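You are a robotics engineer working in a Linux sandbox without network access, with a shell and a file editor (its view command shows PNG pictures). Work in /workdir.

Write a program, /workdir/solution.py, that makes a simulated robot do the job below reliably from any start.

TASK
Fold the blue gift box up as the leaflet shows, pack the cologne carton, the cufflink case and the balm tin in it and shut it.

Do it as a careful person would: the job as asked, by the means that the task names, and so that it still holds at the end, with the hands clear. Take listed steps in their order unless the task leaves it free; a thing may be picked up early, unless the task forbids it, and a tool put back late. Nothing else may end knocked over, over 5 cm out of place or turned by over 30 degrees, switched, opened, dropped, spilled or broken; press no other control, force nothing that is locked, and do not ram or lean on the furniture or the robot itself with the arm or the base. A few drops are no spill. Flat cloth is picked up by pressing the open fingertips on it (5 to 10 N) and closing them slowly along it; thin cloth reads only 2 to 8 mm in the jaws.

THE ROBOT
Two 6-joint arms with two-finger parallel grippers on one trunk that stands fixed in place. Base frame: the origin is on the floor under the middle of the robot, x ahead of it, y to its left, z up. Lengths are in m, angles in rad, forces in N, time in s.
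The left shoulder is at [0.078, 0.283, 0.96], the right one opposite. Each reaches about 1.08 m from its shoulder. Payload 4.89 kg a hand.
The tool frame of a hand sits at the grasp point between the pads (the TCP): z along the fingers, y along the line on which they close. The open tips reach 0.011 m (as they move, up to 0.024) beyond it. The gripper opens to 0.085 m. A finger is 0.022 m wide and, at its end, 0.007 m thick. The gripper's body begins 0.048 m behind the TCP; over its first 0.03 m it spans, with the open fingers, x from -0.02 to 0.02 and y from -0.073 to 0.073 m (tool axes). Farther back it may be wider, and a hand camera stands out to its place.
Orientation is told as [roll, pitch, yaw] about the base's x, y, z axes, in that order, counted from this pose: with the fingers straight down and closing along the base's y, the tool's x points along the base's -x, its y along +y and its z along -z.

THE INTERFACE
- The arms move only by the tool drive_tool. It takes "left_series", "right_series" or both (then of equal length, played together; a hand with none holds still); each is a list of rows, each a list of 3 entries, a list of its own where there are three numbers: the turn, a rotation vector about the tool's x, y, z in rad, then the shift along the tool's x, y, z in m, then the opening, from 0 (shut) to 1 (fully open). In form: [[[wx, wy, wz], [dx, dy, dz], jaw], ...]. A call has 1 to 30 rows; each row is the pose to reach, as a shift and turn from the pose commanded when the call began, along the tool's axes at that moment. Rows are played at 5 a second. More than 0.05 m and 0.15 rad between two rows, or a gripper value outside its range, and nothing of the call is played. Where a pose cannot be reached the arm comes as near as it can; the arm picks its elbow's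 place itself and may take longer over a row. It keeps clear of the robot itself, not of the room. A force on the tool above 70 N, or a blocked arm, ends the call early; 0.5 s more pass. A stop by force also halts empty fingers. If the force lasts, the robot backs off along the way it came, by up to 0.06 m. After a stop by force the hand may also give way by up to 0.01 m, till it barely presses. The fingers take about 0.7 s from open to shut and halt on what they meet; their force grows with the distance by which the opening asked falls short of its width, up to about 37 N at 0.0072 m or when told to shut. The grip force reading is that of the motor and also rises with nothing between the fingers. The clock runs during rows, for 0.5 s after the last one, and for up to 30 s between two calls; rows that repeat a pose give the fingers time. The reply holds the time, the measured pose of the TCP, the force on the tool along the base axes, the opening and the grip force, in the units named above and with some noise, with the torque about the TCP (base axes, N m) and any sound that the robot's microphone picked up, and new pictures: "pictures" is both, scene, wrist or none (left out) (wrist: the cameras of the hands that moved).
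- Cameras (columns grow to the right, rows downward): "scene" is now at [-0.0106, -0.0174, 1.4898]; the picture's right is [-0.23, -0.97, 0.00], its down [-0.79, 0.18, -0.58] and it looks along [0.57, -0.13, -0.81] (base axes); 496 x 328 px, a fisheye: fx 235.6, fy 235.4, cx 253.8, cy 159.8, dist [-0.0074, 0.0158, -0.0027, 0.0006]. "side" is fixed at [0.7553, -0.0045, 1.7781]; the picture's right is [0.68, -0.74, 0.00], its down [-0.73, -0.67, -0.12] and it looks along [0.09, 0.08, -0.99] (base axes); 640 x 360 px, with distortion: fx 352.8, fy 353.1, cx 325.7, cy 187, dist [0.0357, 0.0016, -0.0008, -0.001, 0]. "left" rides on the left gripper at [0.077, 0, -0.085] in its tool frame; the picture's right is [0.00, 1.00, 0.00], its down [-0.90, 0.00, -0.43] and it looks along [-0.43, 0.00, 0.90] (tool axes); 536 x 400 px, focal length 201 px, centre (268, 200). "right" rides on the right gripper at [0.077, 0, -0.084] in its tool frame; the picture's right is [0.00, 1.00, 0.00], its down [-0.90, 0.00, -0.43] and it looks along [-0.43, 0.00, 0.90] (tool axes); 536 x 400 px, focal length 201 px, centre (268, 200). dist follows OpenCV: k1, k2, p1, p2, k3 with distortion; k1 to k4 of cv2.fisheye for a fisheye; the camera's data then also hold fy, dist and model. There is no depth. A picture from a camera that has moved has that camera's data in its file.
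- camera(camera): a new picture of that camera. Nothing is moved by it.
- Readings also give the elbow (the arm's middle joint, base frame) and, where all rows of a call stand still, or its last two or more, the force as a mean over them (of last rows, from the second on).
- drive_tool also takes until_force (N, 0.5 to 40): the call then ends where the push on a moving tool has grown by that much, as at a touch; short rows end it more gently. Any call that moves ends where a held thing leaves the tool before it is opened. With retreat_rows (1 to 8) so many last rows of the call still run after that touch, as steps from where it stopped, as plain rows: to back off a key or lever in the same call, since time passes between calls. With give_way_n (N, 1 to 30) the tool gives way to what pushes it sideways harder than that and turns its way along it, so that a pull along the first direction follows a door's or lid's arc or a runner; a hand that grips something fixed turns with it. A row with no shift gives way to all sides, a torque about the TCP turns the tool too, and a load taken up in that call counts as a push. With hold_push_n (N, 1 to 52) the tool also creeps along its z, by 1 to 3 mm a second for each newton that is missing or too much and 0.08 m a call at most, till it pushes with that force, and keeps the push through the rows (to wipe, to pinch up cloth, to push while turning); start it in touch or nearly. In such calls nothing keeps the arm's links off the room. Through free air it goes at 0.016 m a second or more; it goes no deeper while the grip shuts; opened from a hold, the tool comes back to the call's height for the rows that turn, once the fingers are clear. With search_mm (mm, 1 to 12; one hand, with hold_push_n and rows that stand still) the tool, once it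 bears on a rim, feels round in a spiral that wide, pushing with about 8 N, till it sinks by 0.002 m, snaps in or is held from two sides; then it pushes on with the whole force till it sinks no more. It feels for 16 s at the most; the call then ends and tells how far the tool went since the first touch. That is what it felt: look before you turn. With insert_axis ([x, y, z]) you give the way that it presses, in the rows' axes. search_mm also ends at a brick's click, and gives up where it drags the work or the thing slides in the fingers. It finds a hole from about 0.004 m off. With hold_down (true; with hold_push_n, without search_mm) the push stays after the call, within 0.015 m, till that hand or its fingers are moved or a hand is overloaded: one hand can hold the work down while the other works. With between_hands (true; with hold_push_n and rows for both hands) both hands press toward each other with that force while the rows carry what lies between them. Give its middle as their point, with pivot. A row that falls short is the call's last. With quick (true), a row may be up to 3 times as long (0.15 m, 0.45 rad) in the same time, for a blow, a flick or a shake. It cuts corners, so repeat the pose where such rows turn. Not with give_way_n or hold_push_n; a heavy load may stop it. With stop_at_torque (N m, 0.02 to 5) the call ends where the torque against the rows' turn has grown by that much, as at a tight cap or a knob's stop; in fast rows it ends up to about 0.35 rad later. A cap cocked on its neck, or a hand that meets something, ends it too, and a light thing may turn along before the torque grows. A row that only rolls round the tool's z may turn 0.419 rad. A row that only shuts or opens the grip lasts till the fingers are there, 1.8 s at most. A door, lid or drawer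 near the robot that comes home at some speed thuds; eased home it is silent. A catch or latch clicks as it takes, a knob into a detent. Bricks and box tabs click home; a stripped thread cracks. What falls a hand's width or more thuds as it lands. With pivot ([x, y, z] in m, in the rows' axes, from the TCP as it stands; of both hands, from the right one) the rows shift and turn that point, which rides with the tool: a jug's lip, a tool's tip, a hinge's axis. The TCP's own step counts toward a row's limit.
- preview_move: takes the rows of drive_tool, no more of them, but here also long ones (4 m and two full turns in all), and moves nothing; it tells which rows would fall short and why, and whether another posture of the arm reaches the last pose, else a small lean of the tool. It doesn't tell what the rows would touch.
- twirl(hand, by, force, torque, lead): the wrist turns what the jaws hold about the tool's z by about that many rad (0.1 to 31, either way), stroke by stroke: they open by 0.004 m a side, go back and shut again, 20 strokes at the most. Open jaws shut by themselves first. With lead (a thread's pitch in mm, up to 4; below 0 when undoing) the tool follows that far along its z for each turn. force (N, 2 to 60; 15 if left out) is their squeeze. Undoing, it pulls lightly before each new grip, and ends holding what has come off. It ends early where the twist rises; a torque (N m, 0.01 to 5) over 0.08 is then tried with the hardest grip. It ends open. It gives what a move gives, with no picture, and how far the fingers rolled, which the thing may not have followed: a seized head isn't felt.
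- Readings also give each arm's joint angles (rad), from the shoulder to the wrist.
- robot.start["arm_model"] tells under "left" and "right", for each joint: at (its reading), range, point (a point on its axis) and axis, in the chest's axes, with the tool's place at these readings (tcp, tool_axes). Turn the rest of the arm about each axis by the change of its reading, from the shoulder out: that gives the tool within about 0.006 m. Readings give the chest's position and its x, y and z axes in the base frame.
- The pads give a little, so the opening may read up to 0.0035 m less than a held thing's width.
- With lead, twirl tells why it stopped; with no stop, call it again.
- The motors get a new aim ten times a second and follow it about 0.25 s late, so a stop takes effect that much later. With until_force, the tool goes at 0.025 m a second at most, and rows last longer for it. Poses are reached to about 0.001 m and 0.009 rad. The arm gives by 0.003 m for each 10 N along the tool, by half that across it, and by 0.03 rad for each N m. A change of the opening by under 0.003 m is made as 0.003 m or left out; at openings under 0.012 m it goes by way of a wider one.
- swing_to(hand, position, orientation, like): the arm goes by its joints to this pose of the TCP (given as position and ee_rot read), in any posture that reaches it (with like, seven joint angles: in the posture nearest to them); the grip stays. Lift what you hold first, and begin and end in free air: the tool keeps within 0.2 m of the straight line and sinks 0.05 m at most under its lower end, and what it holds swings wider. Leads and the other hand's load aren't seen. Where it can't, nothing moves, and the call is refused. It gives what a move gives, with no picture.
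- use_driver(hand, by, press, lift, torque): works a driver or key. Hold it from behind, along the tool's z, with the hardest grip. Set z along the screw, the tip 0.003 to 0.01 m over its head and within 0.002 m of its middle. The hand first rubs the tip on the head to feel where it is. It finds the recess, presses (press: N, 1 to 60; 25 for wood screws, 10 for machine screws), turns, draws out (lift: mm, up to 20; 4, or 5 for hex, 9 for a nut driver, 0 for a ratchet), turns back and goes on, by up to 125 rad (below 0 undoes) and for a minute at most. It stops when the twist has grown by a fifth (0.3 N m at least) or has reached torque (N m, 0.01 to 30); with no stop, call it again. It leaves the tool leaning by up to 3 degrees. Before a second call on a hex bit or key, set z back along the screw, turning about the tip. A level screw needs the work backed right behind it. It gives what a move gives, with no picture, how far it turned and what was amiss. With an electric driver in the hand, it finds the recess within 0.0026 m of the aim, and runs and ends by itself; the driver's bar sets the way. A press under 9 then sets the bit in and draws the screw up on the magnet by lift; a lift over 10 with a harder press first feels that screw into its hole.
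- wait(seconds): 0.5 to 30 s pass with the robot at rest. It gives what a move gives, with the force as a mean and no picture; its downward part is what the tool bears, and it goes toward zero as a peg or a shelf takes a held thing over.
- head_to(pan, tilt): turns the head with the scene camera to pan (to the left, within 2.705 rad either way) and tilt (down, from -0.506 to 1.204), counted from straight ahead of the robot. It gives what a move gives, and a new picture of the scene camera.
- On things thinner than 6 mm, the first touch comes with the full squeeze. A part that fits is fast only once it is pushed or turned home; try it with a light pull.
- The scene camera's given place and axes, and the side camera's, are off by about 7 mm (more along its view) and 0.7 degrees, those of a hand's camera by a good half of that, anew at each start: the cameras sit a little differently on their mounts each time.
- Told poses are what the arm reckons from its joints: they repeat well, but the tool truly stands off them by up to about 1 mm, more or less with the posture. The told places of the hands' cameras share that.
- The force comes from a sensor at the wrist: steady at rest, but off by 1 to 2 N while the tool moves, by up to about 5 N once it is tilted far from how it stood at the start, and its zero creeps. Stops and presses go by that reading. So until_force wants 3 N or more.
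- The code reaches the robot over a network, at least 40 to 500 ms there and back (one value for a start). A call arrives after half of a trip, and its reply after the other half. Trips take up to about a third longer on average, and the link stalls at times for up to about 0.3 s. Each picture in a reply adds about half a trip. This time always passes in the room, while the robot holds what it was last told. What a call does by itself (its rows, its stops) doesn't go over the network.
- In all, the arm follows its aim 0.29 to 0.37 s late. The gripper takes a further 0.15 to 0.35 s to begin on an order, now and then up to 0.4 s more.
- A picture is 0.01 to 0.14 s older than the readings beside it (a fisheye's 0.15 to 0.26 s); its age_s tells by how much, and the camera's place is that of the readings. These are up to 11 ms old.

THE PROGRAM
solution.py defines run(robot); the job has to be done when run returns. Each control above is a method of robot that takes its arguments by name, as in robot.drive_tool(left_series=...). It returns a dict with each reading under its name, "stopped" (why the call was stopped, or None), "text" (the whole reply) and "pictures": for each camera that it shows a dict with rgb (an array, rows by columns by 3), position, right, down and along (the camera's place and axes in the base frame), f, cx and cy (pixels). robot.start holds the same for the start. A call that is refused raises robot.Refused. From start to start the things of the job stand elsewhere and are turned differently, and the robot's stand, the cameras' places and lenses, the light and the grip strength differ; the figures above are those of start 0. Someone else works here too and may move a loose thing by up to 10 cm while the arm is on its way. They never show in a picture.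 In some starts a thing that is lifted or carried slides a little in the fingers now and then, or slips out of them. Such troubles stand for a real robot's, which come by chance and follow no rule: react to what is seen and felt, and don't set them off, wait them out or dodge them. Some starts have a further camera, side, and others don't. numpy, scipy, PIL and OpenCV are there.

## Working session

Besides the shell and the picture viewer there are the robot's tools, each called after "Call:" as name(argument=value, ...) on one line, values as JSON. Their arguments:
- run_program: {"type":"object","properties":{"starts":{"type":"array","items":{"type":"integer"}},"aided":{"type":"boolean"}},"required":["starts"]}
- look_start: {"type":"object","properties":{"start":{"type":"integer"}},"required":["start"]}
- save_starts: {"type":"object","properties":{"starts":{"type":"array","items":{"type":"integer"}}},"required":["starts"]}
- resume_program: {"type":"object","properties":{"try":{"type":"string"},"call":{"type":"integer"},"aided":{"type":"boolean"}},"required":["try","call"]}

Start 0 reads:
time_s: 0.0
left_position: [0.7169, 0.3693, 1.0033]
left_ee_rot: [0.0, 0.0, 0.0]
left_contact_force: [0.0, 0.0, 0.0]
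left_torque: [0.0, 0.0, 0.0]
left_grip_width: 0.0853
left_finger_force: 0.0
left_joint angles: [-0.127, 0.405, 0.0, 1.436, 1.843, 1.571, -0.127]
left_elbow: [0.2269, 0.4341, 1.3511]
right_position: [0.5467, -0.1232, 1.079]
right_ee_rot: [0.002, 0.0, 0.0]
right_contact_force: [0.0, 0.0, 0.0]
right_torque: [0.0, 0.0, 0.0]
right_grip_width: 0.0853
right_finger_force: 0.0
right_joint angles: [0.311, 0.157, 0.0, 1.566, 1.723, 1.571, 0.311]
right_elbow: [0.1211, -0.3929, 1.38]
chest position: [0.0001, 0.0, 0.96]
chest axes: [[1.0, 0.0, 0.0], [0.0, 1.0, 0.0], [0.0, 0.0, 1.0]]
head pan, tilt: [-0.227, 0.949]
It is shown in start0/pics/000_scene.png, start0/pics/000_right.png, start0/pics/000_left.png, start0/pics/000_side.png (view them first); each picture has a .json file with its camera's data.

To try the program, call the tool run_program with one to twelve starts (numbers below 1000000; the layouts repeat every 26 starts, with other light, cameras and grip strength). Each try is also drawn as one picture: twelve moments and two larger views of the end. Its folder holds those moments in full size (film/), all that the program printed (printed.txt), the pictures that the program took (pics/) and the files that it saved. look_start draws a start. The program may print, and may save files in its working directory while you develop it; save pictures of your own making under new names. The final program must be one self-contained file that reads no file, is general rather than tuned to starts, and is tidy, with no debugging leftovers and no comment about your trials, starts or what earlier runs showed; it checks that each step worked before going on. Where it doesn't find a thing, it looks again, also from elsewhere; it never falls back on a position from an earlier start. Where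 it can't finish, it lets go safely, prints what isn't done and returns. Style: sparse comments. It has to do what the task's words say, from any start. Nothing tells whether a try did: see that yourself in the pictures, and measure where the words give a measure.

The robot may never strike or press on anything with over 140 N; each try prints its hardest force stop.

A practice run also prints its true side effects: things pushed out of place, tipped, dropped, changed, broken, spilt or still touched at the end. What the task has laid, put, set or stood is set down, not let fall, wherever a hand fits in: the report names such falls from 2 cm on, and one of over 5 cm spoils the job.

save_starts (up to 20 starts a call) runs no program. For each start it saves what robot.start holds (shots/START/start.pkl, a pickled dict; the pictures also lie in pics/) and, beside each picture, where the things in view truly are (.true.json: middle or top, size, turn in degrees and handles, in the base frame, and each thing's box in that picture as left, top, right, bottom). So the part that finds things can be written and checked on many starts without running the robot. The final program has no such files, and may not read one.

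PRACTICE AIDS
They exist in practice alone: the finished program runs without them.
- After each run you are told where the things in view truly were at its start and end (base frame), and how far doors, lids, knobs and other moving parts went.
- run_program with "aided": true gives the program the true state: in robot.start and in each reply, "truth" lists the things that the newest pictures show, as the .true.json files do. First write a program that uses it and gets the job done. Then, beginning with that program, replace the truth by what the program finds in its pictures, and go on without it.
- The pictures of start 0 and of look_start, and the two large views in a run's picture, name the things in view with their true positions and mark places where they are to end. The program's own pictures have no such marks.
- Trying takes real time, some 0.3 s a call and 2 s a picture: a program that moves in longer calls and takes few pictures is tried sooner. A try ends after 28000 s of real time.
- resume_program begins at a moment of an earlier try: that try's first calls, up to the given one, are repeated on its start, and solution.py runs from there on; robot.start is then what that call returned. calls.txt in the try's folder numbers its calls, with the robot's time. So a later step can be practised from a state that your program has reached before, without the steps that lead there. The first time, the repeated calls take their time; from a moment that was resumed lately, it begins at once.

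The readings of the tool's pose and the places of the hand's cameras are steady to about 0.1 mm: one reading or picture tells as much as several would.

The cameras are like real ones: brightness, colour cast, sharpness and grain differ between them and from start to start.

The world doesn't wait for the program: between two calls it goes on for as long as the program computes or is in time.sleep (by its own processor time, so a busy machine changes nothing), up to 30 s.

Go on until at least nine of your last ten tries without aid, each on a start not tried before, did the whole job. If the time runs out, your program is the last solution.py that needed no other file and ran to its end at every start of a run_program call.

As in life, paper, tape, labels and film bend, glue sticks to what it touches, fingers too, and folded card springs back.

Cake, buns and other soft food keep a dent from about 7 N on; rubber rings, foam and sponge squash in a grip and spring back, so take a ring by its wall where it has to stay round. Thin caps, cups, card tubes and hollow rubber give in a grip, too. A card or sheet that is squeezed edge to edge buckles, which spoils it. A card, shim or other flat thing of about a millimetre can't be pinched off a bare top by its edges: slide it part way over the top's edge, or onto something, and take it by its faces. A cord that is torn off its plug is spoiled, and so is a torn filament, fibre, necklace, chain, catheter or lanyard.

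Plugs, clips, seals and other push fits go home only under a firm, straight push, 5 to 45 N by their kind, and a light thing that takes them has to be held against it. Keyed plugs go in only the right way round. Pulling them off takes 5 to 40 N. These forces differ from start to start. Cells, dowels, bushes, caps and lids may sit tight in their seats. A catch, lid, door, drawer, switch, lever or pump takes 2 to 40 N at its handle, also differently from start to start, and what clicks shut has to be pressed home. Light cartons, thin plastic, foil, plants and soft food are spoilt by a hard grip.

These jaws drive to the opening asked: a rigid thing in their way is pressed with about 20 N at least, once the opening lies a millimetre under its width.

```bash
cd /workdir; ls -laR . | head -50; for f in start0/pics/*.json; do echo $f; cat $f; echo; done; nproc; free -g; python3 -c "import cv2, scipy, numpy; print(cv2.__version__, scipy.__version__, numpy.__version__)"; pip list 2>/dev/null
```

```text
.:
total 16
drwxr-xr-x  4 agent agent 4096 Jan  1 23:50 .
drwxr-xr-x 22 root  root  4096 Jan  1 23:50 ..
drwxr-xr-x  2 agent agent 4096 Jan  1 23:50 pics
drwxr-xr-x  3 agent agent 4096 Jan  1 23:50 start0

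./pics:
total 8
drwxr-xr-x 2 agent agent 4096 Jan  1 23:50 .
drwxr-xr-x 4 agent agent 4096 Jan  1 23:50 ..

./start0:
total 12
drwxr-xr-x 3 agent agent 4096 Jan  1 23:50 .
drwxr-xr-x 4 agent agent 4096 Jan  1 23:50 ..
drwxr-xr-x 2 agent agent 4096 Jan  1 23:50 pics

./start0/pics:
total 1344
drwxr-xr-x 2 agent agent   4096 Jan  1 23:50 .
drwxr-xr-x 3 agent agent   4096 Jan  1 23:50 ..
-rw-r--r-- 1 agent agent    192 Jan  1  1970 000_left.json
-rw-r--r-- 1 agent agent 349791 Jan  1  1970 000_left.png
-rw-r--r-- 1 agent agent    197 Jan  1  1970 000_right.json
-rw-r--r-- 1 agent agent 334692 Jan  1  1970 000_right.png
-rw-r--r-- 1 agent agent    277 Jan  1  1970 000_scene.json
-rw-r--r-- 1 agent agent 283347 Jan  1  1970 000_scene.png
-rw-r--r-- 1 agent agent    276 Jan  1  1970 000_side.json
-rw-r--r-- 1 agent agent 374758 Jan  1  1970 000_side.png
start0/pics/000_left.json
{"position": [0.6403, 0.3691, 1.0876], "right": [-0.0006, 1.0, -0.0002], "down": [0.9028, 0.0006, 0.43], "along": [0.43, 0.0001, -0.9028], "f": 200.9, "cx": 268.0, "cy": 200.0, "age_s": 0.033}
start0/pics/000_right.json
{"position": [0.4701, -0.1241, 1.1637], "right": [-0.0003, 1.0, 0.0008], "down": [0.9027, -0.0002, 0.4303], "along": [0.4303, 0.0008, -0.9027], "f": 200.9, "cx": 268.0, "cy": 200.0, "age_s": 0.031}
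start0/pics/000_scene.json
{"position": [-0.0106, -0.0174, 1.4898], "right": [-0.225, -0.9744, 0.0], "down": [-0.7923, 0.1829, -0.5821], "along": [0.5671, -0.1309, -0.8131], "f": 235.6, "cx": 253.8, "cy": 159.8, "fy": 235.4, "dist": [-0.0074, 0.0158, -0.0027, 0.0006], "model": "fisheye", "age_s": 0.226}
start0/pics/000_side.json
{"position": [0.7553, -0.0045, 1.7781], "right": [0.6767, -0.7362, 0.0], "down": [-0.7308, -0.6717, -0.1213], "along": [0.0893, 0.0821, -0.9926], "f": 352.8, "cx": 325.7, "cy": 187.0, "fy": 353.1, "dist": [0.0357, 0.0016, -0.0008, -0.001, 0], "model": "radial", "age_s": 0.02}
2
               total        used        free      shared  buff/cache   available
Mem:               3           0           3           0           0           3
Swap:              0           0           0
4.12.0 1.16.1 2.3.5
```

View /workdir/start0/pics/000_scene.png

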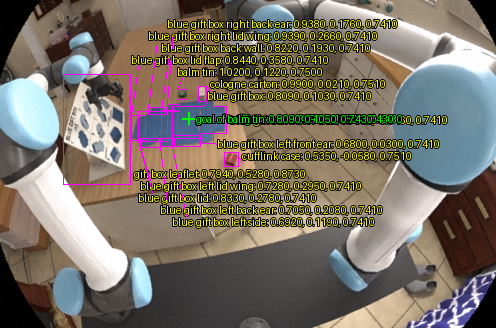

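View /workdir/start0/pics/000_right.png

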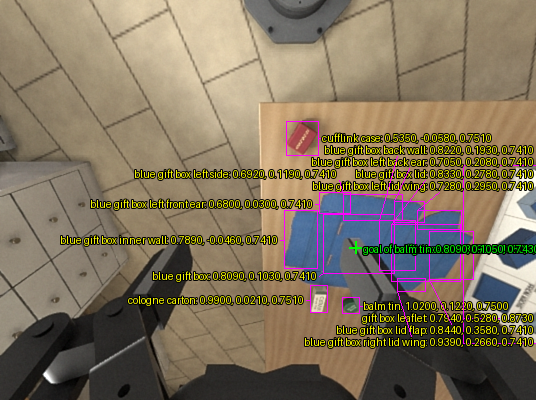

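View /workdir/start0/pics/000_left.png

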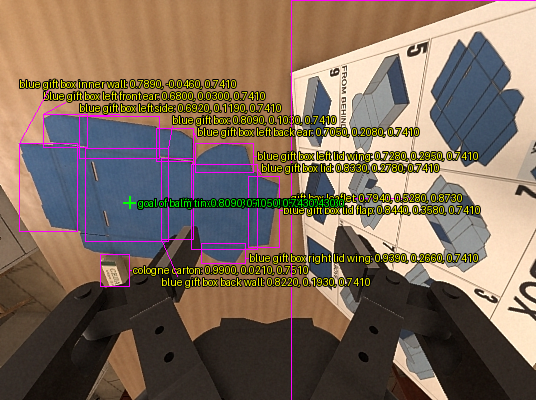

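View /workdir/start0/pics/000_side.png

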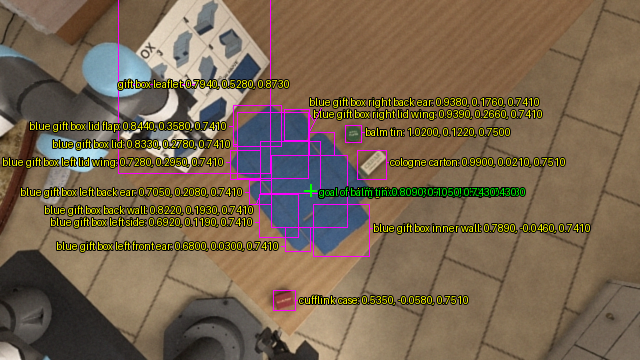

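Call:
save_starts(starts=[0,1,2,3,4,5,6,7,8,9,10,11,12,13,14,15,16,17,18,19])

```text
shots/0: start.pkl, pics/000_scene.true.json, pics/000_right.true.json, pics/000_left.true.json, pics/000_side.true.json
shots/1: start.pkl, pics/000_scene.true.json, pics/000_right.true.json, pics/000_left.true.json, pics/000_side.true.json
shots/2: start.pkl, pics/000_scene.true.json, pics/000_right.true.json, pics/000_left.true.json, pics/000_side.true.json
shots/3: start.pkl, pics/000_scene.true.json, pics/000_right.true.json, pics/000_left.true.json, pics/000_side.true.json
shots/4: start.pkl, pics/000_scene.true.json, pics/000_right.true.json, pics/000_left.true.json, pics/000_side.true.json
shots/5: start.pkl, pics/000_scene.true.json, pics/000_right.true.json, pics/000_left.true.json, pics/000_side.true.json
shots/6: start.pkl, pics/000_scene.true.json, pics/000_right.true.json, pics/000_left.true.json, pics/000_side.true.json
shots/7: start.pkl, pics/000_scene.true.json, pics/000_right.true.json, pics/000_left.true.json, pics/000_side.true.json
shots/8: start.pkl, pics/000_scene.true.json, pics/000_right.true.json, pics/000_left.true.json, pics/000_side.true.json
shots/9: start.pkl, pics/000_scene.true.json, pics/000_right.true.json, pics/000_left.true.json, pics/000_side.true.json
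shots/10: start.pkl, pics/000_scene.true.json, pics/000_right.true.json, pics/000_left.true.json, pics/000_side.true.json
shots/11: start.pkl, pics/000_scene.true.json, pics/000_right.true.json, pics/000_left.true.json, pics/000_side.true.json
shots/12: start.pkl, pics/000_scene.true.json, pics/000_right.true.json, pics/000_left.true.json, pics/000_side.true.json
shots/13: start.pkl, pics/000_scene.true.json, pics/000_right.true.json, pics/000_left.true.json, pics/000_side.true.json
shots/14: start.pkl, pics/000_scene.true.json, pics/000_right.true.json, pics/000_left.true.json, pics/000_side.true.json
shots/15: start.pkl, pics/000_scene.true.json, pics/000_right.true.json, pics/000_left.true.json, pics/000_side.true.json
shots/16: start.pkl, pics/000_scene.true.json, pics/000_right.true.json, pics/000_left.true.json, pics/000_side.true.json
shots/17: start.pkl, pics/000_scene.true.json, pics/000_right.true.json, pics/000_left.true.json, pics/000_side.true.json
shots/18: start.pkl, pics/000_scene.true.json, pics/000_right.true.json, pics/000_left.true.json, pics/000_side.true.json
shots/19: start.pkl, pics/000_scene.true.json, pics/000_right.true.json, pics/000_left.true.json, pics/000_side.true.json
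```

Call:
save_starts(starts=[20,21,22,23,24,25])

```text
shots/20: start.pkl, pics/000_scene.true.json, pics/000_right.true.json, pics/000_left.true.json, pics/000_side.true.json
shots/21: start.pkl, pics/000_scene.true.json, pics/000_right.true.json, pics/000_left.true.json, pics/000_side.true.json
shots/22: start.pkl, pics/000_scene.true.json, pics/000_right.true.json, pics/000_left.true.json, pics/000_side.true.json
shots/23: start.pkl, pics/000_scene.true.json, pics/000_right.true.json, pics/000_left.true.json, pics/000_side.true.json
shots/24: start.pkl, pics/000_scene.true.json, pics/000_right.true.json, pics/000_left.true.json, pics/000_side.true.json
shots/25: start.pkl, pics/000_scene.true.json, pics/000_right.true.json, pics/000_left.true.json, pics/000_side.true.json
```

```bash
cd /workdir; ls shots/0 shots/0/pics; python3 - <<'E'
import pickle, json
s=pickle.load(open('shots/0/start.pkl','rb'))
for k,v in s.items():
    if k=='pictures':
        for c,p in v.items(): print(c,{a:(b.shape if a=='rgb' else b) for a,b in p.items()})
    else: print(k,':',v)
print(open('shots/0/pics/000_side.true.json').read())
E
```

```text
shots/0:
pics
start.pkl

shots/0/pics:
000_left.json
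000_left.png
000_left.true.json
000_right.json
000_right.png
000_right.true.json
000_scene.json
000_scene.png
000_scene.true.json
000_side.json
000_side.png
000_side.true.json
stopped : None
text : time_s: 0.0
left_position: [0.7169, 0.3693, 1.0033]
left_ee_rot: [0.0, 0.0, 0.0]
left_contact_force: [0.0, 0.0, 0.0]
left_torque: [0.0, 0.0, 0.0]
left_grip_width: 0.0853
left_finger_force: 0.0
left_joint angles: [-0.127, 0.405, 0.0, 1.436, 1.843, 1.571, -0.127]
left_elbow: [0.2269, 0.4341, 1.3511]
right_position: [0.5467, -0.1232, 1.079]
right_ee_rot: [0.002, 0.0, 0.0]
right_contact_force: [0.0, 0.0, 0.0]
right_torque: [0.0, 0.0, 0.0]
right_grip_width: 0.0853
right_finger_force: 0.0
right_joint angles: [0.311, 0.157, 0.0, 1.566, 1.723, 1.571, 0.311]
right_elbow: [0.1211, -0.3929, 1.38]
chest position: [0.0001, 0.0, 0.96]
chest axes: [[1.0, 0.0, 0.0], [0.0, 1.0, 0.0], [0.0, 0.0, 1.0]]
head pan, tilt: [-0.227, 0.949]
time_s : 0.0
left_position : [0.7169, 0.3693, 1.0033]
left_ee_rot : [0.0, 0.0, 0.0]
left_contact_force : [0.0, 0.0, 0.0]
left_torque : [0.0, 0.0, 0.0]
left_grip_width : 0.0853
left_finger_force : 0.0
left_joint angles : [-0.127, 0.405, 0.0, 1.436, 1.843, 1.571, -0.127]
left_elbow : [0.2269, 0.4341, 1.3511]
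right_position : [0.5467, -0.1232, 1.079]
right_ee_rot : [0.002, 0.0, 0.0]
right_contact_force : [0.0, 0.0, 0.0]
right_torque : [0.0, 0.0, 0.0]
right_grip_width : 0.0853
right_finger_force : 0.0
right_joint angles : [0.311, 0.157, 0.0, 1.566, 1.723, 1.571, 0.311]
right_elbow : [0.1211, -0.3929, 1.38]
chest position : [0.0001, 0.0, 0.96]
chest axes : [[1.0, 0.0, 0.0], [0.0, 1.0, 0.0], [0.0, 0.0, 1.0]]
head pan, tilt : [-0.227, 0.949]
scene {'position': array([-0.0106, -0.0174,  1.4898]), 'right': array([-0.225 , -0.9744,  0.    ]), 'down': array([-0.7923,  0.1829, -0.5821]), 'along': array([ 0.5671, -0.1309, -0.8131]), 'f': 235.6, 'cx': 253.8, 'cy': 159.8, 'fy': 235.4, 'dist': array([-0.0074,  0.0158, -0.0027,  0.0006]), 'model': 'fisheye', 'age_s': 0.226, 'rgb': (328, 496, 3)}
right {'position': array([ 0.4701, -0.1241,  1.1637]), 'right': array([-3.e-04,  1.e+00,  8.e-04]), 'down': array([ 9.027e-01, -2.000e-04,  4.303e-01]), 'along': array([ 4.303e-01,  8.000e-04, -9.027e-01]), 'f': 200.9, 'cx': 268.0, 'cy': 200.0, 'age_s': 0.031, 'rgb': (400, 536, 3)}
left {'position': array([0.6403, 0.3691, 1.0876]), 'right': array([-6.e-04,  1.e+00, -2.e-04]), 'down': array([9.028e-01, 6.000e-04, 4.300e-01]), 'along': array([ 4.300e-01,  1.000e-04, -9.028e-01]), 'f': 200.9, 'cx': 268.0, 'cy': 200.0, 'age_s': 0.033, 'rgb': (400, 536, 3)}
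side {'position': array([ 0.7553, -0.0045,  1.7781]), 'right': array([ 0.6767, -0.7362,  0.    ]), 'down': array([-0.7308, -0.6717, -0.1213]), 'along': array([ 0.0893,  0.0821, -0.9926]), 'f': 352.8, 'cx': 325.7, 'cy': 187.0, 'fy': 353.1, 'dist': array([ 0.0357,  0.0016, -0.0008, -0.001 ,  0.    ]), 'model': 'radial', 'age_s': 0.02, 'rgb': (360, 640, 3)}
arm_model : {'left': {'at': [-0.12776, 0.40544, 0.0, 1.4371, 1.84237, 1.57062, -0.12758], 'range': [[-2.96706, 2.96706], [-1.65806, 1.95477], [0.0, 0.0], [0.03491, 2.86234], [-1.15192, 4.76475], [-2.96706, 2.96706], [-3.05433, 3.05433]], 'point': [[0.06, 0.42, 0.0], [0.0776, 0.2831, 0.0], [0.0776, 0.2831, 0.0], [0.2272, 0.4344, 0.3905], [0.6017, 0.4825, 0.2853], [0.6179, 0.3565, 0.2853], [0.7171, 0.3692, 0.1853]], 'axis': [[0.0, 0.0, -1.0], [-0.1273, 0.9919, 0.0], [0.0, 0.0, 0.0], [-0.1273, 0.9919, 0.0], [0.1273, -0.9919, 0.0], [0.9919, 0.1273, -0.0001], [0.0001, 0.0003, 1.0]], 'slides': [False, False, False, False, False, False, False], 'tcp': [0.717, 0.3692, 0.0433], 'tool_axes': [[-1.0, -0.0001, 0.0001], [-0.0001, 1.0, -0.0003], [-0.0001, -0.0003, -1.0]]}, 'right': {'at': [0.30997, 0.15621, 0.0, 1.56521, 1.72212, 1.56992, 0.31015], 'range': [[-2.96706, 2.96706], [-1.65806, 1.95477], [0.0, 0.0], [0.03491, 2.86234], [-1.15192, 4.76475], [-2.96706, 2.96706], [-3.05433, 3.05433]], 'point': [[0.06, -0.42, 0.0], [0.0179, -0.2886, 0.0], [0.0179, -0.2886, 0.0], [0.1208, -0.3932, 0.4198], [0.4899, -0.2749, 0.361], [0.4512, -0.154, 0.361], [0.5465, -0.1234, 0.2611]], 'axis': [[0.0, 0.0, 1.0], [-0.305, 0.9523, 0.0], [0.0, 0.0, 0.0], [-0.305, 0.9523, 0.0], [0.305, -0.9523, 0.0], [-0.9523, -0.305, -0.0008], [0.0005, 0.001, -1.0]], 'slides': [False, False, False, False, False, False, False], 'tcp': [0.5465, -0.1232, 0.119], 'tool_axes':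 [[-1.0, 0.0002, -0.0005], [0.0002, 1.0, 0.001], [0.0005, 0.001, -1.0]]}}
{"time_s": 0.0, "things": [{"name": "blue gift box", "centre": [0.809, 0.103, 0.741], "size": [0.183, 0.128, 0.003], "yaw": -8.0, "tilt": 0, "foot_top_z": [0.74, 0.743], "box": [271, 155, 347, 227]}, {"name": "cologne carton", "centre": [0.99, 0.021, 0.751], "size": [0.088, 0.032, 0.023], "yaw": -3.0, "tilt": 0, "foot_top_z": [0.74, 0.763], "box": [357, 150, 386, 179]}, {"name": "blue gift box inside", "top": [0.809, 0.105, 0.743], "size": [0.156, 0.091], "yaw": -8.0}, {"name": "cufflink case", "centre": [0.535, -0.058, 0.751], "size": [0.05, 0.04, 0.022], "yaw": -31.0, "tilt": 0, "foot_top_z": [0.74, 0.762], "box": [273, 290, 295, 310]}, {"name": "balm tin", "centre": [1.02, 0.122, 0.75], "size": [0.049, 0.049, 0.02], "yaw": 142.0, "tilt": 0, "foot_top_z": [0.74, 0.76], "box": [345, 125, 361, 142]}, {"name": "gift box leaflet", "centre": [0.794, 0.528, 0.873], "size": [0.42, 0.193, 0.265], "yaw": 8.0, "tilt": 0, "foot_top_z": [0.74, 1.005], "box": [118, -3, 270, 173]}, {"name": "blue gift box left lid wing", "centre": [0.728, 0.295, 0.741], "handles": [[0.713, 0.31, 0.741]], "moves": "turns", "axis": [0.14, 0.99, 0.0], "pivot": [0.747, 0.29, 0.741], "now": 0.0, "shut_open": [90.0, 0.0], "box": [230, 150, 260, 179]}, {"name": "blue gift box lid flap", "centre": [0.844, 0.358, 0.741], "handles": [[0.846, 0.373, 0.741]], "moves": "turns", "axis": [0.99, -0.14, 0.0], "pivot": [0.841, 0.336, 0.741], "now": -0.0, "shut_open": [90.0, 0.0], "box": [233, 105, 281, 146]}, {"name": "blue gift box lid", "centre": [0.833, 0.278, 0.741], "moves": "turns", "axis": [0.99, -0.14, 0.0], "pivot": [0.825, 0.219, 0.741], "now": -0.0, "shut_open": [90.0, 0.0], "box": [237, 112, 308, 178]}, {"name": "blue gift box left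 back ear", "centre": [0.705, 0.208, 0.741], "handles": [[0.718, 0.229, 0.741]], "moves": "turns", "axis": [0.99, -0.14, 0.0], "pivot": [0.7, 0.179, 0.741], "now": 0.0, "shut_open": [90.0, 0.0], "box": [249, 180, 271, 204]}, {"name": "blue gift box back wall", "centre": [0.822, 0.193, 0.741], "moves": "turns", "axis": [0.99, -0.14, 0.0], "pivot": [0.818, 0.167, 0.741], "now": -0.0, "shut_open": [90.0, 0.0], "box": [260, 141, 320, 193]}, {"name": "blue gift box right lid wing", "centre": [0.939, 0.266, 0.741], "handles": [[0.958, 0.276, 0.741]], "moves": "turns", "axis": [-0.14, -0.99, 0.0], "pivot": [0.919, 0.266, 0.741], "now": 0.0, "shut_open": [90.0, 0.0], "box": [284, 109, 309, 140]}, {"name": "blue gift box left side", "centre": [0.692, 0.119, 0.741], "moves": "turns", "axis": [0.14, 0.99, 0.0], "pivot": [0.719, 0.115, 0.741], "now": -0.0, "shut_open": [90.0, 0.0], "box": [259, 194, 298, 237]}, {"name": "blue gift box right back ear", "centre": [0.938, 0.176, 0.741], "handles": [[0.937, 0.199, 0.741]], "moves": "turns", "axis": [0.99, -0.14, 0.0], "pivot": [0.935, 0.147, 0.741], "now": 0.0, "shut_open": [90.0, 0.0], "box": [309, 132, 334, 155]}, {"name": "blue gift box left front ear", "centre": [0.68, 0.03, 0.741], "handles": [[0.687, 0.006, 0.741]], "moves": "turns", "axis": [-0.99, 0.14, 0.0], "pivot": [0.683, 0.059, 0.741], "now": -0.0, "shut_open": [90.0, 0.0], "box": [285, 227, 310, 251]}, {"name": "blue gift box inner wall", "centre": [0.789, -0.046, 0.741], "handles": [[0.786, -0.064, 0.741]], "moves": "turns", "axis": [-0.99, 0.14, 0.0], "pivot": [0.792, -0.02, 0.741], "now": -0.0, "shut_open": [90.0, 0.0], "box": [313, 204, 369, 256]}]}
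```

```bash
cd /workdir; python3 - <<'E'
import pickle, json, glob
for i in range(26):
    s=pickle.load(open(f'shots/{i}/start.pkl','rb'))
    T={}
    for f in glob.glob(f'shots/{i}/pics/*.true.json'):
        for t in json.load(open(f))['things']: T[t['name']]=t
    print(i, list(s['pictures']), 'L',s['left_position'],s['left_ee_rot'],'R',s['right_position'],s['right_ee_rot'], s['chest position'], s['head pan, tilt'])
    for n,t in T.items():
        if 'size' in t: print('   ',n,t.get('centre',t.get('top')),t['size'],t['yaw'],t.get('foot_top_z'))
E
```

```text
0 ['scene', 'right', 'left', 'side'] L [0.7169, 0.3693, 1.0033] [0.0, 0.0, 0.0] R [0.5467, -0.1232, 1.079] [0.002, 0.0, 0.0] [0.0001, 0.0, 0.96] [-0.227, 0.949]
    blue gift box [0.809, 0.103, 0.741] [0.183, 0.128, 0.003] -8.0 [0.74, 0.743]
    cologne carton [0.99, 0.021, 0.751] [0.088, 0.032, 0.023] -3.0 [0.74, 0.763]
    blue gift box inside [0.809, 0.105, 0.743] [0.156, 0.091] -8.0 None
    cufflink case [0.535, -0.058, 0.751] [0.05, 0.04, 0.022] -31.0 [0.74, 0.762]
    balm tin [1.02, 0.122, 0.75] [0.049, 0.049, 0.02] 142.0 [0.74, 0.76]
    gift box leaflet [0.794, 0.528, 0.873] [0.42, 0.193, 0.265] 8.0 [0.74, 1.005]
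1 ['scene', 'right', 'left', 'side'] L [0.5803, 0.2654, 1.0688] [0.0, 0.0, 0.002] R [0.5952, -0.1253, 1.0205] [0.0, 0.0, 0.0] [0.0001, 0.0001, 0.9599] [-0.276, 0.976]
    blue gift box [0.675, 0.152, 0.741] [0.183, 0.128, 0.003] -31.0 [0.74, 0.743]
    cologne carton [0.927, 0.121, 0.751] [0.088, 0.032, 0.023] -1.0 [0.74, 0.763]
    blue gift box inside [0.675, 0.153, 0.743] [0.156, 0.091] -31.0 None
    cufflink case [0.482, -0.022, 0.751] [0.05, 0.04, 0.022] -19.0 [0.74, 0.762]
    balm tin [0.948, -0.002, 0.75] [0.049, 0.049, 0.02] 34.0 [0.74, 0.76]
2 ['scene', 'right', 'left', 'side'] L [0.5868, 0.2746, 1.0151] [0.0, 0.002, -0.004] R [0.5373, -0.1618, 1.0781] [0.0, -0.002, 0.0] [-0.0, 0.0, 0.9602] [0.213, 0.384]
    blue gift box [0.792, -0.008, 0.741] [0.183, 0.128, 0.003] -4.0 [0.74, 0.743]
    cologne carton [1.035, -0.075, 0.751] [0.088, 0.032, 0.023] 159.0 [0.74, 0.763]
    blue gift box inside [0.792, -0.007, 0.743] [0.156, 0.091] -4.0 None
    cufflink case [0.601, 0.131, 0.751] [0.05, 0.04, 0.022] 122.0 [0.74, 0.762]
    balm tin [1.078, 0.152, 0.75] [0.049, 0.049, 0.02] 167.0 [0.74, 0.76]
    gift box leaflet [0.766, 0.524, 0.873] [0.42, 0.193, 0.265] 8.0 [0.74, 1.005]
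3 ['scene', 'right', 'left', 'side'] L [0.6197, 0.3161, 1.0689] [0.0, 0.0, -0.002] R [0.586, -0.2338, 0.9921] [0.0, 0.0, 0.0] [0.0001, 0.0001, 0.9601] [-0.531, 0.901]
    blue gift box [0.581, 0.059, 0.741] [0.183, 0.128, 0.003] -16.0 [0.74, 0.743]
    cologne carton [0.805, -0.049, 0.751] [0.088, 0.032, 0.023] 16.0 [0.74, 0.763]
    blue gift box inside [0.581, 0.061, 0.743] [0.156, 0.091] -16.0 None
    cufflink case [0.358, 0.043, 0.751] [0.05, 0.04, 0.022] 29.0 [0.74, 0.762]
    balm tin [0.7, -0.177, 0.75] [0.049, 0.049, 0.02] -55.0 [0.74, 0.76]
    gift box leaflet [0.887, 0.317, 0.873] [0.42, 0.193, 0.265] -33.0 [0.74, 1.005]
4 ['scene', 'right', 'left', 'side'] L [0.5316, 0.1781, 1.0247] [0.0, 0.0, 0.0] R [0.6715, -0.2912, 1.0528] [0.0, 0.0, 0.0] [-0.0002, -0.0001, 0.9601] [0.072, 0.789]
    blue gift box [0.765, 0.006, 0.741] [0.183, 0.128, 0.003] -149.0 [0.74, 0.743]
    cologne carton [1.005, 0.074, 0.751] [0.088, 0.032, 0.023] -26.0 [0.74, 0.763]
    blue gift box inside [0.766, 0.004, 0.743] [0.156, 0.091] -149.0 None
    cufflink case [0.59, -0.146, 0.751] [0.05, 0.04, 0.022] 113.0 [0.74, 0.762]
    balm tin [1.042, -0.036, 0.75] [0.049, 0.049, 0.02] 156.0 [0.74, 0.76]
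5 ['scene', 'right', 'left', 'side'] L [0.5541, 0.2741, 1.0084] [0.0, 0.0, 0.0] R [0.509, -0.2343, 1.0354] [0.0, 0.0, 0.0] [0.0001, -0.0001, 0.9601] [-0.176, 1.044]
    blue gift box [0.58, 0.067, 0.741] [0.183, 0.128, 0.003] -6.0 [0.74, 0.743]
    cologne carton [0.882, 0.109, 0.751] [0.088, 0.032, 0.023] 85.0 [0.74, 0.763]
    blue gift box inside [0.58, 0.068, 0.743] [0.156, 0.091] -6.0 None
    cufflink case [0.39, 0.048, 0.751] [0.05, 0.04, 0.022] -173.0 [0.74, 0.762]
    balm tin [0.824, -0.122, 0.75] [0.049, 0.049, 0.02] 165.0 [0.74, 0.76]
    gift box leaflet [0.497, 0.549, 0.873] [0.42, 0.193, 0.265] -1.0 [0.74, 1.005]
6 ['scene', 'right', 'left', 'side'] L [0.6645, 0.3385, 0.9861] [0.002, 0.0, 0.002] R [0.6729, -0.2951, 1.053] [0.001, -0.002, 0.0] [-0.0, 0.0, 0.96] [-0.169, 0.721]
    blue gift box [0.788, 0.021, 0.741] [0.183, 0.128, 0.003] 30.0 [0.74, 0.743]
    cologne carton [1.011, -0.073, 0.751] [0.088, 0.032, 0.023] 142.0 [0.74, 0.763]
    blue gift box inside [0.787, 0.022, 0.743] [0.156, 0.091] 30.0 None
    cufflink case [0.59, -0.119, 0.751] [0.05, 0.04, 0.022] -69.0 [0.74, 0.762]
    balm tin [1.043, 0.104, 0.75] [0.049, 0.049, 0.02] -18.0 [0.74, 0.76]
    gift box leaflet [0.781, 0.473, 0.873] [0.42, 0.193, 0.265] 0.0 [0.74, 1.005]
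7 ['scene', 'right', 'left', 'side'] L [0.532, 0.1771, 0.9908] [0.002, 0.0, 0.002] R [0.5644, -0.2616, 0.9733] [0.0, 0.001, 0.0] [-0.0001, 0.0001, 0.9602] [-0.026, 0.874]
    blue gift box [0.59, 0.036, 0.741] [0.183, 0.128, 0.003] -38.0 [0.74, 0.743]
    cologne carton [0.806, -0.108, 0.751] [0.088, 0.032, 0.023] 142.0 [0.74, 0.763]
    blue gift box inside [0.591, 0.037, 0.743] [0.156, 0.091] -38.0 None
    cufflink case [0.373, 0.124, 0.751] [0.05, 0.04, 0.022] 40.0 [0.74, 0.762]
    balm tin [0.669, -0.184, 0.75] [0.049, 0.049, 0.02] 22.0 [0.74, 0.76]
8 ['scene', 'right', 'left', 'side'] L [0.4712, 0.4108, 1.0702] [0.0, -0.002, 0.0] R [0.559, -0.0388, 0.9887] [0.0, 0.0, 0.0] [0.0001, 0.0, 0.9599] [0.206, 0.843]
    blue gift box [0.66, 0.174, 0.741] [0.183, 0.128, 0.003] 30.0 [0.74, 0.743]
    cologne carton [0.937, 0.145, 0.751] [0.088, 0.032, 0.023] 8.0 [0.74, 0.763]
    blue gift box inside [0.659, 0.176, 0.743] [0.156, 0.091] 30.0 None
    cufflink case [0.441, 0.189, 0.751] [0.05, 0.04, 0.022] -159.0 [0.74, 0.762]
    balm tin [0.895, 0.227, 0.75] [0.049, 0.049, 0.02] 34.0 [0.74, 0.76]
9 ['scene', 'right', 'left', 'side'] L [0.5785, 0.3304, 1.045] [0.0, 0.0, 0.0] R [0.6026, -0.2355, 1.0786] [0.0, 0.0, 0.0] [0.0, 0.0001, 0.96] [0.108, 0.815]
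    blue gift box [0.684, 0.063, 0.741] [0.183, 0.128, 0.003] -28.0 [0.74, 0.743]
    cologne carton [1.022, 0.028, 0.751] [0.088, 0.032, 0.023] 103.0 [0.74, 0.763]
    blue gift box inside [0.685, 0.064, 0.743] [0.156, 0.091] -28.0 None
    cufflink case [0.475, -0.042, 0.751] [0.05, 0.04, 0.022] 63.0 [0.74, 0.762]
    balm tin [0.917, 0.039, 0.75] [0.049, 0.049, 0.02] -37.0 [0.74, 0.76]
    gift box leaflet [0.685, 0.521, 0.873] [0.42, 0.193, 0.265] 9.0 [0.74, 1.005]
10 ['scene', 'right', 'left', 'side'] L [0.595, 0.2121, 1.0089] [0.0, -0.002, 0.0] R [0.5197, -0.2989, 1.025] [0.0, -0.002, 0.0] [0.0001, 0.0001, 0.9599] [0.201, 1.03]
    blue gift box [0.53, 0.086, 0.741] [0.183, 0.128, 0.003] -109.0 [0.74, 0.743]
    cologne carton [0.93, -0.103, 0.751] [0.088, 0.032, 0.023] -64.0 [0.74, 0.763]
    blue gift box inside [0.532, 0.085, 0.743] [0.156, 0.091] -109.0 None
    cufflink case [0.37, -0.108, 0.751] [0.05, 0.04, 0.022] 114.0 [0.74, 0.762]
    balm tin [0.535, -0.125, 0.75] [0.049, 0.049, 0.02] 84.0 [0.74, 0.76]
    gift box leaflet [0.623, 0.487, 0.873] [0.42, 0.193, 0.265] 13.0 [0.74, 1.005]
11 ['scene', 'right', 'left', 'side'] L [0.6429, 0.3685, 1.025] [0.0, 0.0, 0.0] R [0.6878, -0.2398, 1.0302] [0.0, 0.0, 0.0] [-0.0001, 0.0001, 0.96] [0.197, 1.162]
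    blue gift box [0.689, 0.101, 0.741] [0.183, 0.128, 0.003] -66.0 [0.74, 0.743]
    cologne carton [0.847, -0.195, 0.751] [0.088, 0.032, 0.023] 5.0 [0.74, 0.763]
    blue gift box inside [0.691, 0.102, 0.743] [0.156, 0.091] -66.0 None
    cufflink case [0.417, 0.145, 0.751] [0.05, 0.04, 0.022] -143.0 [0.74, 0.762]
    balm tin [0.71, -0.156, 0.75] [0.049, 0.049, 0.02] -131.0 [0.74, 0.76]
    gift box leaflet [0.932, 0.401, 0.873] [0.42, 0.193, 0.265] -41.0 [0.74, 1.005]
12 ['scene', 'right', 'left', 'side'] L [0.5365, 0.1639, 1.0736] [0.0, -0.002, 0.0] R [0.5081, -0.2377, 1.0609] [0.0, -0.002, 0.0] [0.0001, 0.0, 0.96] [0.351, 0.508]
    blue gift box [0.681, 0.02, 0.741] [0.183, 0.128, 0.003] -14.0 [0.74, 0.743]
    cologne carton [0.962, 0.041, 0.751] [0.088, 0.032, 0.023] 48.0 [0.74, 0.763]
    blue gift box inside [0.681, 0.021, 0.743] [0.156, 0.091] -14.0 None
    cufflink case [0.48, -0.092, 0.751] [0.05, 0.04, 0.022] -100.0 [0.74, 0.762]
    balm tin [0.924, -0.073, 0.75] [0.049, 0.049, 0.02] 72.0 [0.74, 0.76]
13 ['scene', 'right', 'left', 'side'] L [0.5356, 0.2893, 1.016] [0.0, 0.0, 0.002] R [0.6751, -0.2172, 0.9943] [0.0, 0.0, 0.0] [0.0001, 0.0001, 0.9601] [0.106, 0.942]
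    blue gift box [0.659, 0.121, 0.741] [0.183, 0.128, 0.003] -56.0 [0.74, 0.743]
    cologne carton [0.749, -0.119, 0.751] [0.088, 0.032, 0.023] 79.0 [0.74, 0.763]
    blue gift box inside [0.661, 0.122, 0.743] [0.156, 0.091] -56.0 None
    cufflink case [0.434, 0.107, 0.751] [0.05, 0.04, 0.022] -1.0 [0.74, 0.762]
    balm tin [0.86, -0.074, 0.75] [0.049, 0.049, 0.02] -38.0 [0.74, 0.76]
14 ['scene', 'right', 'left', 'side'] L [0.5839, 0.3108, 1.0439] [0.0, 0.0, 0.0] R [0.6577, -0.2706, 1.0094] [0.0, 0.0, -0.002] [0.0002, -0.0, 0.9599] [0.473, 0.951]
    blue gift box [0.758, 0.014, 0.741] [0.183, 0.128, 0.003] 4.0 [0.74, 0.743]
    cologne carton [1.007, 0.149, 0.751] [0.088, 0.032, 0.023] 158.0 [0.74, 0.763]
    blue gift box inside [0.758, 0.016, 0.743] [0.156, 0.091] 4.0 None
    cufflink case [0.536, 0.042, 0.751] [0.05, 0.04, 0.022] -56.0 [0.74, 0.762]
    balm tin [0.976, 0.027, 0.75] [0.049, 0.049, 0.02] 172.0 [0.74, 0.76]
    gift box leaflet [0.823, 0.547, 0.873] [0.42, 0.193, 0.265] 4.0 [0.74, 1.005]
15 ['scene', 'right', 'left', 'side'] L [0.5407, 0.1473, 1.0759] [0.0, 0.0, 0.0] R [0.6325, -0.2327, 1.052] [0.0, -0.002, -0.005] [-0.0002, -0.0, 0.9599] [-0.162, 0.901]
    blue gift box [0.592, -0.046, 0.741] [0.183, 0.128, 0.003] -10.0 [0.74, 0.743]
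    cologne carton [0.808, -0.024, 0.751] [0.088, 0.032, 0.023] 67.0 [0.74, 0.763]
    blue gift box inside [0.592, -0.044, 0.743] [0.156, 0.091] -10.0 None
    cufflink case [0.386, 0.066, 0.751] [0.05, 0.04, 0.022] 143.0 [0.74, 0.762]
    balm tin [0.929, -0.083, 0.75] [0.049, 0.049, 0.02] 164.0 [0.74, 0.76]
16 ['scene', 'right', 'left', 'side'] L [0.5102, 0.3418, 1.066] [0.0, 0.0, 0.0] R [0.6063, -0.1195, 0.9921] [0.002, -0.002, 0.0] [0.0001, -0.0, 0.9601] [0.127, 0.944]
    blue gift box [0.747, 0.166, 0.741] [0.183, 0.128, 0.003] 175.0 [0.74, 0.743]
    cologne carton [0.937, 0.05, 0.751] [0.088, 0.032, 0.023] -121.0 [0.74, 0.763]
    blue gift box inside [0.747, 0.164, 0.743] [0.156, 0.091] 175.0 None
    cufflink case [0.502, 0.085, 0.751] [0.05, 0.04, 0.022] 63.0 [0.74, 0.762]
    balm tin [0.983, -0.044, 0.75] [0.049, 0.049, 0.02] 106.0 [0.74, 0.76]
    gift box leaflet [0.718, 0.527, 0.873] [0.42, 0.193, 0.265] -19.0 [0.74, 1.005]
17 ['scene', 'right', 'left', 'side'] L [0.5528, 0.2482, 1.0428] [0.0, 0.0, 0.002] R [0.568, -0.2791, 0.9753] [0.0, 0.0, 0.0] [-0.0001, 0.0001, 0.9599] [-0.305, 1.108]
    blue gift box [0.701, -0.09, 0.741] [0.183, 0.128, 0.003] 7.0 [0.74, 0.743]
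    cologne carton [0.93, 0.124, 0.751] [0.088, 0.032, 0.023] 132.0 [0.74, 0.763]
    blue gift box inside [0.701, -0.089, 0.743] [0.156, 0.091] 7.0 None
    cufflink case [0.493, -0.139, 0.751] [0.05, 0.04, 0.022] -58.0 [0.74, 0.762]
    balm tin [0.967, -0.061, 0.75] [0.049, 0.049, 0.02] -138.0 [0.74, 0.76]
    gift box leaflet [0.786, 0.45, 0.873] [0.42, 0.193, 0.265] -19.0 [0.74, 1.005]
18 ['scene', 'right', 'left', 'side'] L [0.543, 0.2785, 1.065] [0.0, 0.0, 0.0] R [0.7055, -0.1875, 0.9793] [0.0, 0.0, 0.0] [0.0, 0.0, 0.9598] [0.349, 0.826]
    blue gift box [0.66, 0.146, 0.741] [0.183, 0.128, 0.003] 30.0 [0.74, 0.743]
    cologne carton [0.901, 0.069, 0.751] [0.088, 0.032, 0.023] 116.0 [0.74, 0.763]
    blue gift box inside [0.659, 0.147, 0.743] [0.156, 0.091] 30.0 None
    cufflink case [0.481, 0.052, 0.751] [0.05, 0.04, 0.022] 78.0 [0.74, 0.762]
    balm tin [1.0, 0.15, 0.75] [0.049, 0.049, 0.02] 66.0 [0.74, 0.76]
19 ['scene', 'right', 'left', 'side'] L [0.6612, 0.2966, 1.0494] [0.0, 0.0, 0.0] R [0.6346, -0.2529, 0.9736] [0.0, 0.0, 0.0] [-0.0, 0.0, 0.9601] [0.515, 1.094]
    blue gift box [0.717, 0.14, 0.741] [0.183, 0.128, 0.003] -116.0 [0.74, 0.743]
    cologne carton [1.039, 0.084, 0.751] [0.088, 0.032, 0.023] 91.0 [0.74, 0.763]
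    blue gift box inside [0.718, 0.14, 0.743] [0.156, 0.091] -116.0 None
    cufflink case [0.72, -0.087, 0.751] [0.05, 0.04, 0.022] 136.0 [0.74, 0.762]
    balm tin [1.019, -0.076, 0.75] [0.049, 0.049, 0.02] -180.0 [0.74, 0.76]
    gift box leaflet [0.794, 0.439, 0.873] [0.42, 0.193, 0.265] -15.0 [0.74, 1.005]
20 ['scene', 'right', 'left', 'side'] L [0.6288, 0.3362, 0.999] [0.0, -0.002, 0.0] R [0.5486, -0.1127, 1.023] [0.0, 0.001, 0.0] [0.0001, 0.0002, 0.9599] [0.361, 0.445]
    blue gift box [0.836, 0.167, 0.741] [0.183, 0.128, 0.003] -11.0 [0.74, 0.743]
    cologne carton [1.042, 0.127, 0.751] [0.088, 0.032, 0.023] 20.0 [0.74, 0.763]
    blue gift box inside [0.837, 0.169, 0.743] [0.156, 0.091] -11.0 None
    cufflink case [0.621, 0.141, 0.751] [0.05, 0.04, 0.022] -119.0 [0.74, 0.762]
    balm tin [1.062, 0.213, 0.75] [0.049, 0.049, 0.02] -79.0 [0.74, 0.76]
    gift box leaflet [0.786, 0.647, 0.873] [0.42, 0.193, 0.265] -9.0 [0.74, 1.005]
21 ['scene', 'right', 'left', 'side'] L [0.5441, 0.1353, 0.9889] [-0.002, -0.002, 0.0] R [0.5983, -0.4036, 1.0398] [-0.002, 0.0, 0.0] [-0.0, -0.0002, 0.96] [-0.501, 0.675]
    blue gift box [0.553, -0.074, 0.741] [0.183, 0.128, 0.003] -58.0 [0.74, 0.743]
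    cologne carton [0.931, -0.154, 0.751] [0.088, 0.032, 0.023] -150.0 [0.74, 0.763]
    blue gift box inside [0.554, -0.073, 0.743] [0.156, 0.091] -58.0 None
    cufflink case [0.836, -0.176, 0.751] [0.05, 0.04, 0.022] -5.0 [0.74, 0.762]
    balm tin [0.989, -0.04, 0.75] [0.049, 0.049, 0.02] 60.0 [0.74, 0.76]
    gift box leaflet [0.754, 0.314, 0.873] [0.42, 0.193, 0.265] -1.0 [0.74, 1.005]
22 ['scene', 'right', 'left', 'side'] L [0.5578, -0.0519, 1.0229] [0.0, 0.0, 0.0] R [0.4173, -0.4419, 1.0326] [-0.004, 0.0, 0.004] [-0.0001, 0.0001, 0.9599] [-0.559, 0.826]
    blue gift box [0.661, -0.351, 0.741] [0.183, 0.128, 0.003] -26.0 [0.74, 0.743]
    cologne carton [0.718, -0.58, 0.751] [0.088, 0.032, 0.023] -5.0 [0.74, 0.763]
    blue gift box inside [0.662, -0.35, 0.743] [0.156, 0.091] -26.0 None
    cufflink case [0.428, -0.293, 0.751] [0.05, 0.04, 0.022] 171.0 [0.74, 0.762]
    balm tin [0.734, -0.739, 0.75] [0.049, 0.049, 0.02] -144.0 [0.74, 0.76]
23 ['scene', 'right', 'left', 'side'] L [0.7063, 0.2467, 0.9865] [0.0, 0.0, 0.0] R [0.5151, -0.2206, 1.0799] [0.0, 0.0, 0.0] [-0.0002, 0.0002, 0.9599] [0.026, 0.805]
    blue gift box [0.592, -0.012, 0.741] [0.183, 0.128, 0.003] 10.0 [0.74, 0.743]
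    cologne carton [0.896, -0.101, 0.751] [0.088, 0.032, 0.023] -129.0 [0.74, 0.763]
    blue gift box inside [0.591, -0.01, 0.743] [0.156, 0.091] 10.0 None
    cufflink case [0.37, -0.139, 0.751] [0.05, 0.04, 0.022] 48.0 [0.74, 0.762]
    balm tin [0.777, 0.135, 0.75] [0.049, 0.049, 0.02] -101.0 [0.74, 0.76]
    gift box leaflet [0.736, 0.454, 0.873] [0.42, 0.193, 0.265] -18.0 [0.74, 1.005]
24 ['scene', 'right', 'left', 'side'] L [0.6495, 0.3629, 1.0195] [0.0, 0.0, 0.0] R [0.541, -0.1474, 1.076] [0.002, -0.002, 0.0] [0.0001, -0.0, 0.96] [0.091, 1.004]
    blue gift box [0.667, 0.077, 0.741] [0.183, 0.128, 0.003] 6.0 [0.74, 0.743]
    cologne carton [0.89, 0.095, 0.751] [0.088, 0.032, 0.023] 168.0 [0.74, 0.763]
    blue gift box inside [0.667, 0.078, 0.743] [0.156, 0.091] 6.0 None
    cufflink case [0.44, -0.067, 0.751] [0.05, 0.04, 0.022] 136.0 [0.74, 0.762]
    balm tin [0.891, -0.063, 0.75] [0.049, 0.049, 0.02] 0.0 [0.74, 0.76]
    gift box leaflet [0.649, 0.555, 0.873] [0.42, 0.193, 0.265] -10.0 [0.74, 1.005]
25 ['scene', 'right', 'left', 'side'] L [0.6642, 0.2506, 1.0386] [0.0, 0.0, -0.002] R [0.5564, -0.3116, 0.976] [0.002, -0.003, 0.007] [-0.0002, -0.0001, 0.9601] [0.264, 0.703]
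    blue gift box [0.745, 0.088, 0.741] [0.183, 0.128, 0.003] 96.0 [0.74, 0.743]
    cologne carton [1.03, -0.098, 0.751] [0.088, 0.032, 0.023] -17.0 [0.74, 0.763]
    blue gift box inside [0.743, 0.088, 0.743] [0.156, 0.091] 96.0 None
    cufflink case [0.509, -0.129, 0.751] [0.05, 0.04, 0.022] -29.0 [0.74, 0.762]
    balm tin [0.896, -0.097, 0.75] [0.049, 0.049, 0.02] -167.0 [0.74, 0.76]
    gift box leaflet [0.664, 0.432, 0.873] [0.42, 0.193, 0.265] 2.0 [0.74, 1.005]
```

```bash
cd /workdir; mkdir -p v; python3 - <<'E'
import pickle, cv2, numpy as np
for cam,(w,h) in (('scene',(496,328)),('side',(640,360))):
  for part in range(3):
    ims=[]
    for i in range(part*9,part*9+9):
        if i<26:
            s=pickle.load(open(f'shots/{i}/start.pkl','rb'))
            im=s['pictures'][cam]['rgb'][:,:,::-1].copy()
            im=cv2.resize(im,(w,h))
            cv2.putText(im,str(i),(10,25),0,0.8,(0,255,255),2)
        else: im=np.zeros((h,w,3),np.uint8)
        ims.append(im)
    cv2.imwrite(f'v/{cam}{part}.png',np.vstack([np.hstack(ims[r*3:r*3+3]) for r in range(3)]))
E
```

```text
(no output)
```

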